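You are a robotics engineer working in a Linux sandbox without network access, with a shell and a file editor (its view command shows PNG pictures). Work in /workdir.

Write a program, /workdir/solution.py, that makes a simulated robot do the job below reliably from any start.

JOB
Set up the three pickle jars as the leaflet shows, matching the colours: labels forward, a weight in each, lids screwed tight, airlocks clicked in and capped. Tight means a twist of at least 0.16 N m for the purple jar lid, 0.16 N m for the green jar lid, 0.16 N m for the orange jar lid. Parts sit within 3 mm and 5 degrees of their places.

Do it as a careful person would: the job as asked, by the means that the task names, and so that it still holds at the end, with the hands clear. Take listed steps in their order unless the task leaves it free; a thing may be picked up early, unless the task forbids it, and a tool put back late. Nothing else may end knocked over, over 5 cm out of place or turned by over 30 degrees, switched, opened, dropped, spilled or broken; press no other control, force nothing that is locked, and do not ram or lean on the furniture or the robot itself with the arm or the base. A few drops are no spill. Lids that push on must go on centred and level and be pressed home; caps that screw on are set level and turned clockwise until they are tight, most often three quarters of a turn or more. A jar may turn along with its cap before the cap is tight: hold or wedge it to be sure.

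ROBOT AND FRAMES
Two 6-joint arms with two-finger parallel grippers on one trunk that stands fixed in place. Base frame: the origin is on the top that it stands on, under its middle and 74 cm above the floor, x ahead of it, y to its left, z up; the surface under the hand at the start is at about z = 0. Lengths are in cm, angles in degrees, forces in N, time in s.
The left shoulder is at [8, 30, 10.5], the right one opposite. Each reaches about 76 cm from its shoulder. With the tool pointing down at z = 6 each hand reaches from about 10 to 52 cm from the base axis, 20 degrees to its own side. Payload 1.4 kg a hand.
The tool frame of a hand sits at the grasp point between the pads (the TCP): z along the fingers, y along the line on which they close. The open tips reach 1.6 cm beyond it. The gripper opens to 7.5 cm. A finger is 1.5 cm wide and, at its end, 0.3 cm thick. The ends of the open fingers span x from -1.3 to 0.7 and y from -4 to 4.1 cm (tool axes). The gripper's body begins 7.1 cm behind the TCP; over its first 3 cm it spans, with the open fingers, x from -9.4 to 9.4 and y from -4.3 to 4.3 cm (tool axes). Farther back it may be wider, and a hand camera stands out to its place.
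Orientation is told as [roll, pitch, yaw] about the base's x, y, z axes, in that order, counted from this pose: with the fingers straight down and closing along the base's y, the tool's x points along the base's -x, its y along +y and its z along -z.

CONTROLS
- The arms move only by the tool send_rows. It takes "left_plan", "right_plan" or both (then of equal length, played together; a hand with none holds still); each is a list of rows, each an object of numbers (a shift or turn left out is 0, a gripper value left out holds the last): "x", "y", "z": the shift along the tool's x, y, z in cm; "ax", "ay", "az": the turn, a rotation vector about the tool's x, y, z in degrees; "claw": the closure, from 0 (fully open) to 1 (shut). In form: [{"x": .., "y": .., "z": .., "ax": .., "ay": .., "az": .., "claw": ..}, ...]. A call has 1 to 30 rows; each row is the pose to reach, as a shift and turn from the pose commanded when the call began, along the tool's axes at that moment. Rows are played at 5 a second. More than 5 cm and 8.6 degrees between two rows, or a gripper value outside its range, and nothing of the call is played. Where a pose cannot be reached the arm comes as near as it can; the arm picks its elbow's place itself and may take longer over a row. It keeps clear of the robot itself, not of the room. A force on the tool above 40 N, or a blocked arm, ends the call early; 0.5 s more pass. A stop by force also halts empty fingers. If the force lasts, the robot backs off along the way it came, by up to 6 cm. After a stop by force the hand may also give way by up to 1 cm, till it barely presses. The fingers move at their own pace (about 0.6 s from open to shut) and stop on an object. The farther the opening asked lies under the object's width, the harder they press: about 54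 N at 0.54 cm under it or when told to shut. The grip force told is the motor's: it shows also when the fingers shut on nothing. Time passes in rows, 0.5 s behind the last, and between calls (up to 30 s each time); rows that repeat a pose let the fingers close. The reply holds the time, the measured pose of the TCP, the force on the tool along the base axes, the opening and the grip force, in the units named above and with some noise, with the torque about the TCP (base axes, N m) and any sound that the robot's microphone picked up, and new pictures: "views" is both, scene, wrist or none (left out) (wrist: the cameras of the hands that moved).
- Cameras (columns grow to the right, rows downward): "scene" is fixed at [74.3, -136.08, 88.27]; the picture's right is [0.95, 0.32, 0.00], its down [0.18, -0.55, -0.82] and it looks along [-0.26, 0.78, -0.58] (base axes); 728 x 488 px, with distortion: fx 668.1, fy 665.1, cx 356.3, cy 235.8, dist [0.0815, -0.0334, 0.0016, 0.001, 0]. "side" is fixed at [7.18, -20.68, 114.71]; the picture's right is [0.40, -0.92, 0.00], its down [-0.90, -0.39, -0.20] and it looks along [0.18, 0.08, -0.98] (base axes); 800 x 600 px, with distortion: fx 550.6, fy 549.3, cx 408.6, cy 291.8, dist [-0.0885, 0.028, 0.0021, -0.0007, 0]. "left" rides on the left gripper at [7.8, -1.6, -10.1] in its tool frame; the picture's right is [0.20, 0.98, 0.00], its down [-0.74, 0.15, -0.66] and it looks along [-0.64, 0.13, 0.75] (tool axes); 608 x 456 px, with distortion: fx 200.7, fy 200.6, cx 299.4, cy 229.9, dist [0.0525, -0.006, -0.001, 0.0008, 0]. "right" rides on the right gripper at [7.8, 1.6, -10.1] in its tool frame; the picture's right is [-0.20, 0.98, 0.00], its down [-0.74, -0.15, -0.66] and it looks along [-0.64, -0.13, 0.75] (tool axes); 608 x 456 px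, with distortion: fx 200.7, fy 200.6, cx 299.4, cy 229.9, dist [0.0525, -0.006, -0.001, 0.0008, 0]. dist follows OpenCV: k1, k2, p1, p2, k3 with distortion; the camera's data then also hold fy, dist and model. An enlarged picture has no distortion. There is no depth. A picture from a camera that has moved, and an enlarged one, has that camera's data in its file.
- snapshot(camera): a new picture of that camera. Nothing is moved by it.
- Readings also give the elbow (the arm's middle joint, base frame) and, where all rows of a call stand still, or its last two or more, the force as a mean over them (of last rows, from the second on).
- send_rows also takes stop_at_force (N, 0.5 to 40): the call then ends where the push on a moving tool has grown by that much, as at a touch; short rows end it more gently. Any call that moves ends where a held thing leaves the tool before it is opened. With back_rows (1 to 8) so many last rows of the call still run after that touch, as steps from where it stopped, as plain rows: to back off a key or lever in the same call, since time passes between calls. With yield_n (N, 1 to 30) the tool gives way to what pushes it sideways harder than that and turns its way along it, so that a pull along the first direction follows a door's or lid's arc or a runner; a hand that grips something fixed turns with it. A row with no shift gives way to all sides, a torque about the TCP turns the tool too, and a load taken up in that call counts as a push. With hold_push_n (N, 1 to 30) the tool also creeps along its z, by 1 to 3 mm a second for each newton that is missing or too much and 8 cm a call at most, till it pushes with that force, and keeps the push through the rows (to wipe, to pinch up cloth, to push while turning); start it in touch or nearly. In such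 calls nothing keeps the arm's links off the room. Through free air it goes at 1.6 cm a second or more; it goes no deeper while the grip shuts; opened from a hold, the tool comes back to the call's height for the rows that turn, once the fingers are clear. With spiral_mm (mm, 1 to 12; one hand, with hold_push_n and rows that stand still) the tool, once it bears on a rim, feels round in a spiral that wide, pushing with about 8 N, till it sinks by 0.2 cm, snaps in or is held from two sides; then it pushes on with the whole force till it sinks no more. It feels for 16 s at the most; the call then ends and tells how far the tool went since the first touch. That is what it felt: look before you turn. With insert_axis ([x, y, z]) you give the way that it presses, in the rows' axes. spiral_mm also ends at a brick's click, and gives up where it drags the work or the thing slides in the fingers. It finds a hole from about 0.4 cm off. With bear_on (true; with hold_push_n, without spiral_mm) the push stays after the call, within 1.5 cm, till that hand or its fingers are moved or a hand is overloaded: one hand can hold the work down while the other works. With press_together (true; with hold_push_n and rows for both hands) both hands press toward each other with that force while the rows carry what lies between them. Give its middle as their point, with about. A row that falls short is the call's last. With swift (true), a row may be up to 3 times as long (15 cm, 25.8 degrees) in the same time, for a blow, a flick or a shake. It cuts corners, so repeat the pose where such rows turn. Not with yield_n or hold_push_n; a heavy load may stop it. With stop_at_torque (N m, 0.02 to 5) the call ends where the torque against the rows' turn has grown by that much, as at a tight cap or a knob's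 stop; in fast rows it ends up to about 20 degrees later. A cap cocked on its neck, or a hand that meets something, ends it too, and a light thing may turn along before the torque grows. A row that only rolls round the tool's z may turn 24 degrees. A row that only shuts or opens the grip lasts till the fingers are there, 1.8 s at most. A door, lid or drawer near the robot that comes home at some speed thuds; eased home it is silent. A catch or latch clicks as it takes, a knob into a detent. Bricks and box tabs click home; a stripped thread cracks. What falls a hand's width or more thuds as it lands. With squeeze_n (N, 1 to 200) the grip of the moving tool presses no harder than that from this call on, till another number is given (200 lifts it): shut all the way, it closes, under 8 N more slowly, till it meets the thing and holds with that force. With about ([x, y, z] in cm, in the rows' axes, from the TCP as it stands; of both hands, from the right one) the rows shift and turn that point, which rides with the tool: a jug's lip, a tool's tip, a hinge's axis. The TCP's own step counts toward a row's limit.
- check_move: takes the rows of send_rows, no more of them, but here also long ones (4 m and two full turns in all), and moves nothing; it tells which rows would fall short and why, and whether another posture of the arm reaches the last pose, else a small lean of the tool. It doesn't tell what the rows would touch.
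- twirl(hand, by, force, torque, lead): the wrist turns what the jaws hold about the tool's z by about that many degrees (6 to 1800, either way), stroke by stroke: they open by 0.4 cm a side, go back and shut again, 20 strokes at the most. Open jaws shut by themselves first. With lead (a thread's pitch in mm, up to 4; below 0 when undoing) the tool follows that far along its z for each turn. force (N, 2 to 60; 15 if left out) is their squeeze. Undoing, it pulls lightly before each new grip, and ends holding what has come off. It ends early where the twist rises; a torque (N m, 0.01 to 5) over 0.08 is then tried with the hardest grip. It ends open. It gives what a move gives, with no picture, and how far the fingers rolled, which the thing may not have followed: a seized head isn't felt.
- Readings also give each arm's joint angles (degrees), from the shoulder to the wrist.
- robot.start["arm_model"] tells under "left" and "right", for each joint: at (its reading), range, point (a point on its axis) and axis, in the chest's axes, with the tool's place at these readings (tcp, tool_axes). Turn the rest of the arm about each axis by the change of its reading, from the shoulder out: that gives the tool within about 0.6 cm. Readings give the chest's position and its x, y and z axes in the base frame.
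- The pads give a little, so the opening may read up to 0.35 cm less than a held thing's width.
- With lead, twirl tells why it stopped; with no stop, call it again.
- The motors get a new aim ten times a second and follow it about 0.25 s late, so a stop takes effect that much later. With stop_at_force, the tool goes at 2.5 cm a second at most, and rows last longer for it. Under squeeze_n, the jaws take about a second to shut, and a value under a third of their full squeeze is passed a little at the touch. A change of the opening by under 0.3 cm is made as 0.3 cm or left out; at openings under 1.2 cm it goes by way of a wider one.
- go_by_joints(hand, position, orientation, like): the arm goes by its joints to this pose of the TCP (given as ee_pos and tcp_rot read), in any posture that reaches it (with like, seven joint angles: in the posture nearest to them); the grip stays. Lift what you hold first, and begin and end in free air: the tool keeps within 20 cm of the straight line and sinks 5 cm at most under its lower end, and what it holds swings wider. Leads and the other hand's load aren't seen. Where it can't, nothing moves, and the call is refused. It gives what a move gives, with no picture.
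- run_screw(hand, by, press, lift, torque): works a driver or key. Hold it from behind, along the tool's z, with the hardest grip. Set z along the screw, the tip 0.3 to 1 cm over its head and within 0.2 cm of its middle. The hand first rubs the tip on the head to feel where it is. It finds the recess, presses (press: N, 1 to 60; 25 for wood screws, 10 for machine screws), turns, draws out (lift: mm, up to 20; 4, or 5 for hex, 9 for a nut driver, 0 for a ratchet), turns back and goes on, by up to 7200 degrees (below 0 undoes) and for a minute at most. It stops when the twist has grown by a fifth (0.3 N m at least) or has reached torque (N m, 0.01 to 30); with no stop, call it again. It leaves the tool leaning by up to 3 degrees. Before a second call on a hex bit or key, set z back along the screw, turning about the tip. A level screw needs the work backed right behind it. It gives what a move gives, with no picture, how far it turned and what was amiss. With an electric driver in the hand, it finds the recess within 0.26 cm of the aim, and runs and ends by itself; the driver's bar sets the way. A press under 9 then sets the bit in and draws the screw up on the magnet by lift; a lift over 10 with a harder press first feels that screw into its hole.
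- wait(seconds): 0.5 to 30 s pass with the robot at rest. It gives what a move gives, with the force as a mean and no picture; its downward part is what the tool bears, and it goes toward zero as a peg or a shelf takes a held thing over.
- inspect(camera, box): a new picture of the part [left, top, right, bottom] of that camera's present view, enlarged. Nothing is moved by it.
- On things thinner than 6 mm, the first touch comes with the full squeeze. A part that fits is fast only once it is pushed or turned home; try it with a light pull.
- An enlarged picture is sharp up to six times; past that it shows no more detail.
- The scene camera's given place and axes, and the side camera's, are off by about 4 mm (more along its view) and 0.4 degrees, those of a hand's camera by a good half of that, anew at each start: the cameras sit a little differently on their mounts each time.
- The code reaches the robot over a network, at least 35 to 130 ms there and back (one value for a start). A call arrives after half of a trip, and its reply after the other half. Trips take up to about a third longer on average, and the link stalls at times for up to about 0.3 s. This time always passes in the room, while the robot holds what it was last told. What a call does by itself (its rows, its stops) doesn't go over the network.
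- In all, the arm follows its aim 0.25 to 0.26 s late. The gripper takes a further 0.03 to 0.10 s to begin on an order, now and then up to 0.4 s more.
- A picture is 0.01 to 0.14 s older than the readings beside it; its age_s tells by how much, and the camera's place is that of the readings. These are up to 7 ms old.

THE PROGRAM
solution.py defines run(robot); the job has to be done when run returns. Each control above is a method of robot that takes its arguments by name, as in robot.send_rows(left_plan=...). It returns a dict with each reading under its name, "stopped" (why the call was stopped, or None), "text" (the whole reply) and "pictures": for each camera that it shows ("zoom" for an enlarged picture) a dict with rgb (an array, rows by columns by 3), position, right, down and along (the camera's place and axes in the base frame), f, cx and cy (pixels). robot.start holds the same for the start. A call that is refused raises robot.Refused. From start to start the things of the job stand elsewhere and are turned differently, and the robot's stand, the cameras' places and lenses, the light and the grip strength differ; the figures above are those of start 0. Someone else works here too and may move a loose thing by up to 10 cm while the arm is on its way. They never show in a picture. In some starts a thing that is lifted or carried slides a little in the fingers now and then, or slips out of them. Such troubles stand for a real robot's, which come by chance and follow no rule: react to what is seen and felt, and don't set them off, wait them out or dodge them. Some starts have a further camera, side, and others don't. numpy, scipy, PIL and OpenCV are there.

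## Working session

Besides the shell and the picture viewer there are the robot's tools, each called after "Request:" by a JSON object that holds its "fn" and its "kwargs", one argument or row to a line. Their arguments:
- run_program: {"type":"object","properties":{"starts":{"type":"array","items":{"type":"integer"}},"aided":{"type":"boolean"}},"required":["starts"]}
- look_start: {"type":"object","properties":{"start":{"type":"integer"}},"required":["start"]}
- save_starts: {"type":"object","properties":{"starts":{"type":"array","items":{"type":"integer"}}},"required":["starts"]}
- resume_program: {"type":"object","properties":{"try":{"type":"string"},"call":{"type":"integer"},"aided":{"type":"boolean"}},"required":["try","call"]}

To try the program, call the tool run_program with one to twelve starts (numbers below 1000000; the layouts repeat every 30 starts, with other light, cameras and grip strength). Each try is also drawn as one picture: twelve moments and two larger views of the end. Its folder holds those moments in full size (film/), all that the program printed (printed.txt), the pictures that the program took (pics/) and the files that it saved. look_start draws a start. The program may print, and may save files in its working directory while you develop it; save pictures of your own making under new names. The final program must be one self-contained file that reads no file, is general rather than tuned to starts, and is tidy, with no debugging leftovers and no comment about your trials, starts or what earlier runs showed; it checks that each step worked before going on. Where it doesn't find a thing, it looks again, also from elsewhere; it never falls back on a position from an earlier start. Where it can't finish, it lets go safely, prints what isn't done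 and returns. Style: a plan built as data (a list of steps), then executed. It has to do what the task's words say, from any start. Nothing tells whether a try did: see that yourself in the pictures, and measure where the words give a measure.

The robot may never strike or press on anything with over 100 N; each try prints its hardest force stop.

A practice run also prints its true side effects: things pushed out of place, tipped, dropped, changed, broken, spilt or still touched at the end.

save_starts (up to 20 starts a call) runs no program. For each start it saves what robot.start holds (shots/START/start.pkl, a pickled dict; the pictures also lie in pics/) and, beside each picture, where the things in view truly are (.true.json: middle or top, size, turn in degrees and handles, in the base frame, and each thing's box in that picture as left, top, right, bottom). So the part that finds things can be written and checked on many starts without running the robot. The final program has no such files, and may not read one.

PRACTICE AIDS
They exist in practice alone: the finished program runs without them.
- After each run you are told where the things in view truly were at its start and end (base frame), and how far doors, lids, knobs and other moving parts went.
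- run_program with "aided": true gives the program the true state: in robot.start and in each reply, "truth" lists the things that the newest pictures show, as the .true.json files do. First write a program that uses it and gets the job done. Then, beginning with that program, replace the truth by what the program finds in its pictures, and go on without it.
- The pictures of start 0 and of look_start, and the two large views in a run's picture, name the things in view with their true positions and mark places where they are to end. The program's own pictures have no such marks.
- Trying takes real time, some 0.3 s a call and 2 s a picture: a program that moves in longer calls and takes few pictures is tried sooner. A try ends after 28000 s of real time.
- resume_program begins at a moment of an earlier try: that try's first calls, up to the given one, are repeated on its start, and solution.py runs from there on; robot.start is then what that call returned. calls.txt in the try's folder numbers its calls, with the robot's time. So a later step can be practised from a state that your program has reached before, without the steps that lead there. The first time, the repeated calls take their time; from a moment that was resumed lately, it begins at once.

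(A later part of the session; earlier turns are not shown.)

```bash
cd /workdir; ls; ls dev runs; wc -l dev/*.py
```

```text
dev
pics
runs
shots
solution.py
start0
dev:
__pycache__
common.py
kin.py
mont.py
vis.py

runs:
003_start0
004_start0
005_start0
005_start30
006_start0
006_start18
   42 dev/common.py
   75 dev/kin.py
   13 dev/mont.py
  136 dev/vis.py
  266 total
```

```bash
cd /workdir; cat dev/common.py dev/kin.py dev/vis.py; cat /tmp/ba.py
```

```text
import pickle, json, numpy as np, glob, cv2
def load(i): return pickle.load(open(f'/workdir/shots/{i}/start.pkl','rb'))
def truth(i):
    th={}
    for f in glob.glob(f'/workdir/shots/{i}/pics/*.true.json'):
        for t in json.load(open(f))['things']:
            th[(t['name'],tuple(t['centre']))]=t
    return list(th.values())
def project(p,P):
    P=np.asarray(P,float); d=P-np.asarray(p['position'])
    x=d@np.asarray(p['right']); y=d@np.asarray(p['down']); z=d@np.asarray(p['along'])
    x=x/z;y=y/z
    if 'dist' in p:
        k1,k2,p1,p2,k3=p['dist']; r2=x*x+y*y
        g=1+k1*r2+k2*r2*r2+k3*r2**3
        x,y=x*g+2*p1*x*y+p2*(r2+2*x*x), y*g+p1*(r2+2*y*y)+2*p2*x*y
    return np.stack([p['f']*x+p['cx'],p.get('fy',p['f'])*y+p['cy']],-1)
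def topdown(p,z=0,x0=-15,x1=95,y0=-85,y1=45,res=5):
    xs=np.arange(x1,x0,-1/res); ys=np.arange(y1,y0,-1/res)
    X,Y=np.meshgrid(xs,ys,indexing='ij')
    uv=project(p,np.stack([X,Y,np.full_like(X,z)],-1)).astype(np.float32)
    return cv2.remap(p['rgb'],uv[...,0],uv[...,1],cv2.INTER_CUBIC)
from PIL import Image
def P(run,name): return pickle.load(open(f'/workdir/runs/{run}/{name}.pkl','rb'))
def plane_view(p,origin,ax,ay,xr,yr,res=20,grid=1.0):
    origin,ax,ay=map(np.asarray,(origin,ax,ay))
    xs=np.arange(xr[0],xr[1],1/res); ys=np.arange(yr[1],yr[0],-1/res)
    Xg,Yg=np.meshgrid(xs,ys)
    uv=project(p,origin+Xg[...,None]*ax+Yg[...,None]*ay).astype(np.float32)
    im=cv2.remap(p['rgb'],uv[...,0],uv[...,1],cv2.INTER_CUBIC).copy()
    if grid:
        ov=im.copy()
        for x in np.arange(np.ceil(xr[0]),xr[1],grid):
            u=int(round((x-xr[0])*res)); cv2.line(ov,(u,0),(u,im.shape[0]),(255,0,0) if x%5==0 else (0,160,255),1)
            if x%2==0: cv2.putText(im,'%g'%x,(u+2,12),0,0.4,(255,255,0),1); cv2.putText(ov,'%g'%x,(u+2,12),0,0.4,(255,255,0),1)
        for y in np.arange(np.ceil(yr[0]),yr[1],grid):
            v=int(round((yr[1]-y)*res)); cv2.line(ov,(0,v),(im.shape[1],v),(255,0,0) if y%5==0 else (0,160,255),1)
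            if y%2==0: cv2.putText(im,'%g'%y,(2,v-2),0,0.4,(255,255,0),1); cv2.putText(ov,'%g'%y,(2,v-2),0,0.4,(255,255,0),1)
        im=cv2.addWeighted(im,0.6,ov,0.4,0)
    return im
def save(im,f='/tmp/a.png'): Image.fromarray(im).save(f)
def gam(im,g=0.55): return (255*(im/255.)**g).astype(np.uint8)
import numpy as np, math, pickle
from scipy.spatial.transform import Rotation as Rot
DOWN=np.diag([-1.0,1.0,-1.0])
X,Y,Z=np.eye(3)
def rot(axis,deg): return Rot.from_rotvec(np.asarray(axis,float)*math.radians(deg)).as_matrix()
def pose(R,p):
    T=np.eye(4); T[:3,:3]=R; T[:3,3]=p; return T
def inv(T): return pose(T[:3,:3].T,-T[:3,:3].T@T[:3,3])
def rvec(R): return Rot.from_matrix(R).as_rotvec(degrees=True)
def rmat(v): return Rot.from_rotvec(v,degrees=True).as_matrix()
def from_reading(pos,rpy): return pose(Rot.from_euler('xyz',rpy,degrees=True).as_matrix()@DOWN,pos)
def tool(p,yaw=0,tilt=0,roll=0): return pose(rot(Z,yaw)@rot(Y,-tilt)@DOWN@rot(Z,roll),p)
L1,L2,L4,L5,OFF,BEND=26.4,25.22,7.4,16.62,4.4,13.78
LO=np.array([-148,-88,2,-88,-88,-118.]);HI=np.array([173,118,175,88,88,118.])
BASE={'left':np.array([6,30,10.5]),'right':np.array([6,-30,10.5])}
def fk(hand,q):
    R1=rot(Z,q[0]); a=np.radians([q[1],q[1]+q[2]-BEND,q[1]+q[2]+q[3]])
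    p=np.array([2+np.sin(a)@[L1,L2,L4],0,np.cos(a)@[L1,L2,L4]])
    R=R1@rot(Y,q[1]+q[2]+q[3])@rot(X,q[4])@rot(Z,q[5])
    return pose(R,BASE[hand]+R1@p+R@[OFF,0,L5])
def ik(hand,T,margin=0):
    R=T[:3,:3]; w=T[:3,3]-R@[OFF,0,L5]-BASE[hand]
    q1=math.degrees(math.atan2(w[1],w[0])); M=rot(Z,-q1)@R
    q5=math.degrees(math.asin(-M[1,2])); pit=math.atan2(M[0,2],M[2,2])%(2*math.pi); q6=math.degrees(math.atan2(M[1,0],M[1,1]))
    r=math.hypot(w[0],w[1])-2-L4*math.sin(pit); z=w[2]-L4*math.cos(pit)
    c=(r*r+z*z-L1*L1-L2*L2)/(2*L1*L2)
    if abs(c)>1: return None
    b=math.acos(c); q2=math.degrees(math.atan2(r,z)-math.atan2(L2*math.sin(b),L1+L2*c)); q3=math.degrees(b)+BEND
    q=np.array([q1,q2,q3,math.degrees(pit)-q2-q3,q5,q6])
    return q if (q>=LO+margin).all() and (q<=HI-margin).all() else None
def qread(hand,r):
    j=np.array(r[hand+'_joint angles']); s=1 if hand=='right' else -1
    return np.array([s*j[0],j[1],j[3],j[4],s*(j[5]-90),s*j[6]])
class Arm:
    def __init__(s,robot,hand,log):
        s.robot,s.hand,s.log=robot,hand,log; s.take(robot.start); s.cmd=s.T.copy()
    def take(s,r):
        s.r=r; s.T=from_reading(r[s.hand+'_ee_pos'],r[s.hand+'_tcp_rot']); s.q=qread(s.hand,r)
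    def send(s,poses,claw=None,**kw):
        for k in range(0,len(poses),30):
            rows=[]
            for T in poses[k:k+30]:
                D=inv(s.cmd)@T; v=rvec(D[:3,:3])
                row=dict(zip(('x','y','z','ax','ay','az'),map(float,[*D[:3,3],*v])))
                if claw is not None: row['claw']=claw
                rows.append(row)
            r=s.robot.send_rows(**{s.hand+'_plan':rows},**kw)
            s.cmd=poses[k:k+30][-1].copy(); s.take(r)
            s.log.append(dict(hand=s.hand,cmd=s.cmd.copy(),T=s.T.copy(),q=s.q.copy(),r={k:v for k,v in r.items() if k!='pictures'}))
            extra=[l for l in r['text'].split('\n') if not l.startswith(('t:','left_','right_','chest','right joints allow','left joints allow'))]
            if r['stopped'] or extra: print('  !',r['stopped'],extra)
            if r['stopped']: s.cmd=s.T.copy(); break
        return r
    def line(s,T,step=3,turn=6,**kw):
        D=T[:3,3]-s.cmd[:3,3]; v=rvec(s.cmd[:3,:3].T@T[:3,:3])
        n=max(1,math.ceil(max(np.linalg.norm(D)/step,np.linalg.norm(v)/turn)))
        return s.send([pose(s.cmd[:3,:3]@rmat(v*k/n),s.cmd[:3,3]+D*k/n) for k in range(1,n+1)],**kw)
    def joints(s,T,**kw):
        q0=ik(s.hand,s.cmd,-3); q1=ik(s.hand,T) if T.shape==(4,4) else T
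        assert q1 is not None,'no ik'
        n=1
        while True:
            P=[fk(s.hand,q0+(q1-q0)*k/n) for k in range(n+1)]
            if all(np.linalg.norm(a[:3,3]-b[:3,3])<4.5 and np.linalg.norm(rvec(a[:3,:3].T@b[:3,:3]))<8 for a,b in zip(P,P[1:])): break
            n+=1
        return s.send(P[1:],**kw)
    def shot(s,name,box=None,cam=None):
        cam=cam or s.hand
        r=s.robot.snapshot(camera=cam) if box is None else s.robot.inspect(camera=cam,box=[int(b) for b in box])
        p=r['pictures'][cam if box is None else 'zoom']
        p=dict(p,T=s.T.copy(),q=s.q.copy(),cmd=s.cmd.copy(),truth=r.get('truth'),cam=cam,hand=s.hand,width=s.r[s.hand+'_grip_width'])
        pickle.dump(p,open(name+'.pkl','wb'))
        from PIL import Image
        Image.fromarray(p['rgb']).save(name+'.png')
        return p
import numpy as np, cv2, math
from kin import *
def unit(v): return v/np.maximum(np.linalg.norm(v,axis=-1,keepdims=True),1e-9)
def apply(T,P): return P@T[:3,:3].T+T[:3,3]
def twist(v): return pose(rmat(v[3:]),v[:3])
class View:
    def __init__(s,p):
        s.rgb=p['rgb']; s.img=cv2.GaussianBlur(p['rgb'].astype(np.float32),(0,0),0.7)
        u,_,vt=np.linalg.svd(np.column_stack([p['right'],p['down'],p['along']]))
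        s.T=pose(u@vt,p['position']); s.f=np.array([p['f'],p.get('fy',p['f'])]); s.c=np.array([p['cx'],p['cy']]); s.dist=p.get('dist')
        s.size=np.array(p['rgb'].shape[1::-1])
    def pix(s,P):
        P=apply(inv(s.T),P); z=np.maximum(P[...,2],0.05); x,y=P[...,0]/z,P[...,1]/z
        if s.dist is not None:
            k1,k2,p1,p2,_=s.dist; r2=np.minimum(x*x+y*y,4); g=1+k1*r2+k2*r2*r2
            x,y=x*g+2*p1*x*y+p2*(r2+2*x*x),y*g+p1*(r2+2*y*y)+2*p2*x*y
        return np.stack([x,y],-1)*s.f+s.c
    def inside(s,uv,m=0): return ((uv>=m)&(uv<=s.size-1-m)).all(-1)
    def sample(s,uv):
        uv=uv.astype(np.float32); sh=uv.shape[:-1]; uv=uv.reshape(sh[0],-1,2)
        return cv2.remap(s.img,uv[...,0],uv[...,1],cv2.INTER_LINEAR,borderMode=cv2.BORDER_REPLICATE).reshape(*sh,3)
def seg(a,b,inward,kind,step=0.4):
    a,b=np.array(a,float),np.array(b,float); n=max(1,int(np.linalg.norm(b-a)/step)); t=((np.arange(n)+0.5)/n)[:,None]
    return np.c_[a+(b-a)*t,np.tile(unit(b-a),(n,1)),np.tile(inward,(n,1)),np.full(n,kind)]
def find_edges(v,T,E,reach,judge):
    P=apply(T,E[:,:3]); uv=v.pix(P)
    t=unit(v.pix(apply(T,E[:,:3]+0.01*E[:,3:6]))-uv); n=t[:,::-1]*[1,-1]
    n*=-np.sign(((v.pix(apply(T,E[:,:3]+0.01*E[:,6:9]))-uv)*n).sum(1)+1e-12)[:,None]
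    s=np.arange(-reach-4,reach+5)
    prof=v.sample(uv[:,None,None]+s[None,:,None,None]*n[:,None,None]+np.array([-1.5,0,1.5])[None,None,:,None]*t[:,None,None]).mean(2)
    g=np.linalg.norm(prof[:,2:]-prof[:,:-2],axis=-1)
    a,b,c=g[:,2:-4],g[:,3:-3],g[:,4:-2]
    off=s[4:-4]+0.5*(a-c)/np.minimum(a-2*b+c,-1e-6)
    inn=(prof[:,1:-7]+prof[:,2:-6])/2; out=(prof[:,6:-2]+prof[:,7:-1])/2
    score=np.where((b>a)&(b>=c),judge(inn,out,b,E[:,9:10]),0)
    score*=v.inside(uv[:,None]+s[None,4:-4,None]*n[:,None],3)
    return uv,n,np.where(score>0,off,0),score
def fit(v,model,T0,basis,judge,reaches=(24,12,6,4),noise=0.6):
    x=np.zeros(basis.shape[1]); at=lambda x:T0@twist(basis@x)
    for reach in reaches:
        T=at(x); E=model(apply(inv(T),v.T[:3,3]))
        E=E[v.inside(v.pix(apply(T,E[:,:3])),3)]
        if len(E)<8: return T,0,None
        uv,n,off,score=find_edges(v,T,E,reach,judge)
        for sig in np.geomspace(reach/2,max(reach/6,noise),4):
            d=((v.pix(apply(at(x),E[:,:3]))-uv)*n).sum(1)
            J=np.stack([(((v.pix(apply(at(x+1e-3*e),E[:,:3]))-uv)*n).sum(1)-d)/1e-3 for e in np.eye(len(x))],1)
            dx=np.zeros(len(x))
            for _ in range(4):
                r=off-(d+J@dx)[:,None]; k=score*np.exp(-0.5*(r/sig)**2); tot=k.sum(1)
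                w=tot/(tot+0.05); res=(k*r).sum(1)/(tot+1e-9)
                H=(J.T*w)@J/(4*sig*sig)+np.eye(len(x))
                dx+=np.linalg.solve(H,(J.T*w)@res/(4*sig*sig)-(x+dx))
            x=x+dx
    return at(x),w.mean(),dict(E=E,uv=uv,n=n,w=w,res=res,hit=uv+n*(d+J@dx+res)[:,None],x=x,cov=np.linalg.inv(H))
def draw(v,T,info,k=2,im=None):
    im=cv2.resize(v.rgb,None,fx=k,fy=k,interpolation=cv2.INTER_CUBIC) if im is None else im
    if info is None: return im
    for p,w in zip(v.pix(apply(T,info['E'][:,:3])),info['w']):
        cv2.circle(im,tuple(int(round(c*16)) for c in (p+0.5)*k-0.5),20,(0,0,255) if w>0.5 else (255,0,0),-1,cv2.LINE_AA,4)
    return im
def adjoint(T):
    R,p=T[:3,:3],T[:3,3]; A=np.zeros((6,6)); A[:3,:3]=A[3:,3:]=R; A[:3,3:]=np.cross(p,R.T).T*math.pi/180; return A
RH=2.6
def rack_model(eye,H=None):
    H=H or RH; E=[]
    for s in (1,-1):
        if s*eye[1]<4.5: E.append(seg([-15,4.5*s,H],[15,4.5*s,H],[0,-s,0],0))
        else: E.append(seg([-15,4.5*s,0],[15,4.5*s,0],[0,0,1],0))
        if s*eye[0]<15:
            for t in (1,-1): E.append(seg([15*s,3.2*t,H],[15*s,4.5*t,H],[-s,0,0],0,0.2))
        else: E.append(seg([15*s,-4.5,0],[15*s,4.5,0],[0,0,1],0))
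    for c in (-10,0,10):
        for s in (1,-1):
            if s*(eye[0]-c)>3.08+(eye[2]-H): E.append(seg([c+3.08*s,-2.6,H],[c+3.08*s,2.6,H],[s,0,0],1))
            elif s*(eye[0]-c)<0: E.append(seg([c+3.08*s,-2.6,H],[c+3.08*s,2.6,H],[s,0,0],1))
    return np.vstack(E)
def woodness(c): return (c[...,0]-c[...,2])/(c.sum(-1)+15)
def rack_judge(inn,out,g,kind):
    a,b=woodness(inn),woodness(out)
    outer=np.clip((a-b-0.03)/0.08,0,1)*(a>0.1)
    inner=np.clip((inn.sum(-1)-out.sum(-1))/100,0,1)*(a>0.1)*(b>0.1)*0.5
    return np.where(kind==0,outer,inner)*np.clip(g/25,0,1)

class Lathe:
    def __init__(s,profile):
        a=np.array([p[:2] for p in profile],float); s.r0,s.z0=a[:-1].T; s.r1,s.z1=a[1:].T
        s.mat=np.array([p[2] for p in profile[:-1]]); s.pts=a
    def hit(s,eye,D):
        dz=np.where(np.abs(s.z1-s.z0)<1e-6,1e-4,s.z1-s.z0); k=(s.r1-s.r0)/dz; e=s.r0+k*(eye[2]-s.z0)
        Dz=D[:,2:3]; A=(D[:,:1]**2+D[:,1:2]**2)-(k*Dz)**2; B=D[:,:2]@eye[:2]; B=B[:,None]-e*k*Dz; C=eye[0]**2+eye[1]**2-e*e
        disc=B*B-A*C; root=np.sqrt(np.maximum(disc,0)); A=np.where(np.abs(A)<1e-12,1e-12,A)
        best=np.full(A.shape,np.inf)
        for t in ((-B-root)/A,(-B+root)/A):
            u=(eye[2]+t*Dz-s.z0)/dz
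            best=np.where((disc>=0)&(t>0)&(u>=0)&(u<=1)&(t<best),t,best)
        i=best.argmin(1); t=best[np.arange(len(D)),i]
        return t,np.where(np.isfinite(t),s.mat[i],0)
    def lines(s,eye,step=0.2):
        out=[]
        for r,z in s.pts:
            if r>0:
                a=np.linspace(0,2*np.pi,max(12,int(2*np.pi*r/step)),endpoint=False); c,n=np.cos(a),np.sin(a)
                out.append(np.c_[r*c,r*n,0*a+z,-n,c,0*a])
        rho,phi=math.hypot(eye[0],eye[1]),math.atan2(eye[1],eye[0])
        for r0,z0,r1,z1 in zip(s.r0,s.z0,s.r1,s.z1):
            if abs(z1-z0)<0.15: continue
            c=(r0+(r1-r0)/(z1-z0)*(eye[2]-z0))/max(rho,1e-6)
            if abs(c)<1:
                for a in (phi+math.acos(c),phi-math.acos(c)):
                    u=np.array([math.cos(a),math.sin(a),0]); out.append(seg(u*r0+Z*z0,u*r1+Z*z1,Z,0,step)[:,:6])
        return np.vstack(out)
def outline(shape,eye,step=0.2,eps=0.02):
    L=shape.lines(eye,step); Pn=L[:,:3]; d=np.linalg.norm(Pn-eye,axis=1); m=unit(np.cross(Pn-eye,L[:,3:6]))
    ta,ma=shape.hit(eye,unit(Pn+eps*m-eye)); tb,mb=shape.hit(eye,unit(Pn-eps*m-eye))
    ok=(ma!=mb)&(np.abs(np.minimum(ta,tb)-d)<0.35)
    flip=mb>ma
    return np.c_[L,np.where(flip[:,None],-m,m),10*np.maximum(ma,mb)+np.minimum(ma,mb)][ok]
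SIDE,TOP,DARK=1,2,3
LID=Lathe([(0,0,SIDE),(2.93,0,SIDE),(2.93,1.6,SIDE),(2.9,1.8,TOP),(1.0,1.8,DARK),(1.0,2.4,DARK),(0,2.4,0)])
CAP=Lathe([(0,0,SIDE),(1.88,0,SIDE),(1.88,1.52,TOP),(1.81,1.6,TOP),(0,1.6,0)])
def ramp(x,a,b): return np.clip((x-a)/(b-a),0,1)
def paint(c,colour):
    r,g,b=np.moveaxis(c,-1,0); top=c.max(-1)+12
    if colour=='purple': return ramp((np.minimum(r,b)-g)/top,0.04,0.3)
    if colour=='green': return ramp((g-np.maximum(r,b))/top,0.04,0.3)
    return ramp((r-g)/top,0.2,0.38)*ramp((g-b)/top,0.05,0.2)
def lid_judge(colour):
    def judge(inn,out,g,kind):
        a,b=paint(inn,colour),paint(out,colour); li,lo=inn.sum(-1)+20,out.sum(-1)+20
        s=np.where(kind%10==0,ramp(a-b,0.15,0.6)*np.where(kind==10,0.5,1),np.where(kind==21,0.5*a*b*ramp(li/lo,1.05,1.3),b*ramp(lo/li,1.15,1.6)*ramp(b-a,0,0.3)))
        return s*ramp(g,2,15)
    return judge
def cap_judge(inn,out,g,kind):
    li,lo=inn.sum(-1)+20,out.sum(-1)+20; grey=ramp(np.ptp(inn,axis=-1)/li,0.1,0.05)
    return np.where(kind==20,ramp(li/lo,1.03,1.2),0)*grey*ramp(g,2,15)
import sys; sys.path.insert(0,'/workdir/dev')
from common import *; from vis import *
import vis
from scipy.optimize import least_squares
np.set_printoptions(precision=2,suppress=True,linewidth=200)
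run=sys.argv[1]
T0=pose(rot(Z,-45),[40.6,-23.7,0])
tr=truth(0)
objs=[('rack',T0,None,rack_judge)]
for t in tr:
    if 'lid' in t['name']: objs.append((t['name'],pose(np.eye(3),[*t['centre'][:2],0]),LID,lid_judge(t['name'].split()[0])))
    if 'cap' in t['name']: objs.append((t['name'],pose(np.eye(3),[*t['centre'][:2],0]),CAP,cap_judge))
def model(eye):
    out=[]
    for i,(n,T,sh,j) in enumerate(objs):
        e=apply(inv(T),eye)
        E=rack_model(e,2.5) if sh is None else outline(sh,e,0.3)
        if sh is not None and (np.linalg.norm(e)>45): continue
        E=np.c_[apply(T,E[:,:3]),E[:,3:6]@T[:3,:3].T,E[:,6:9]@T[:3,:3].T,E[:,9]+100*i]; out.append(E)
    return np.vstack(out)
def judge(inn,out,g,kind):
    s=0
    for i,o in enumerate(objs): s=s+(kind//100==i)*o[3](inn,out,g,kind%100)
    return s
obs=[];ims=[]
for n in [f'r{k:02d}' for k in range(29)]+['lid_w_full','jar_w_full','cap_w_full','air_w_full']:
    p=P(run,n); v=View(p)
    B=adjoint(p['T'])@np.diag([0.7,0.7,0.7,3,3,3])
    T,q,info=fit(v,model,np.eye(4),B,judge,(24,24,12,6,4))
    D=inv(p['T'])@inv(T)@p['T']
    print(n,p['q'],D[:3,3],rvec(D[:3,:3]),round(q,2),np.sqrt(np.diag(info['cov']))*[0.7,0.7,0.7,3,3,3])
    v.img=None
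    obs.append((p['q'],p['T'],v,info,D))
    if n in ('r00','r09','r18','r26'): ims.append(draw(v,T,info,1.5))
save(np.vstack([np.hstack(ims[:2]),np.hstack(ims[2:])]))
pickle.dump((obs,[o[:2] for o in objs]),open(f'/tmp/obs_{run}.pkl','wb'))
```

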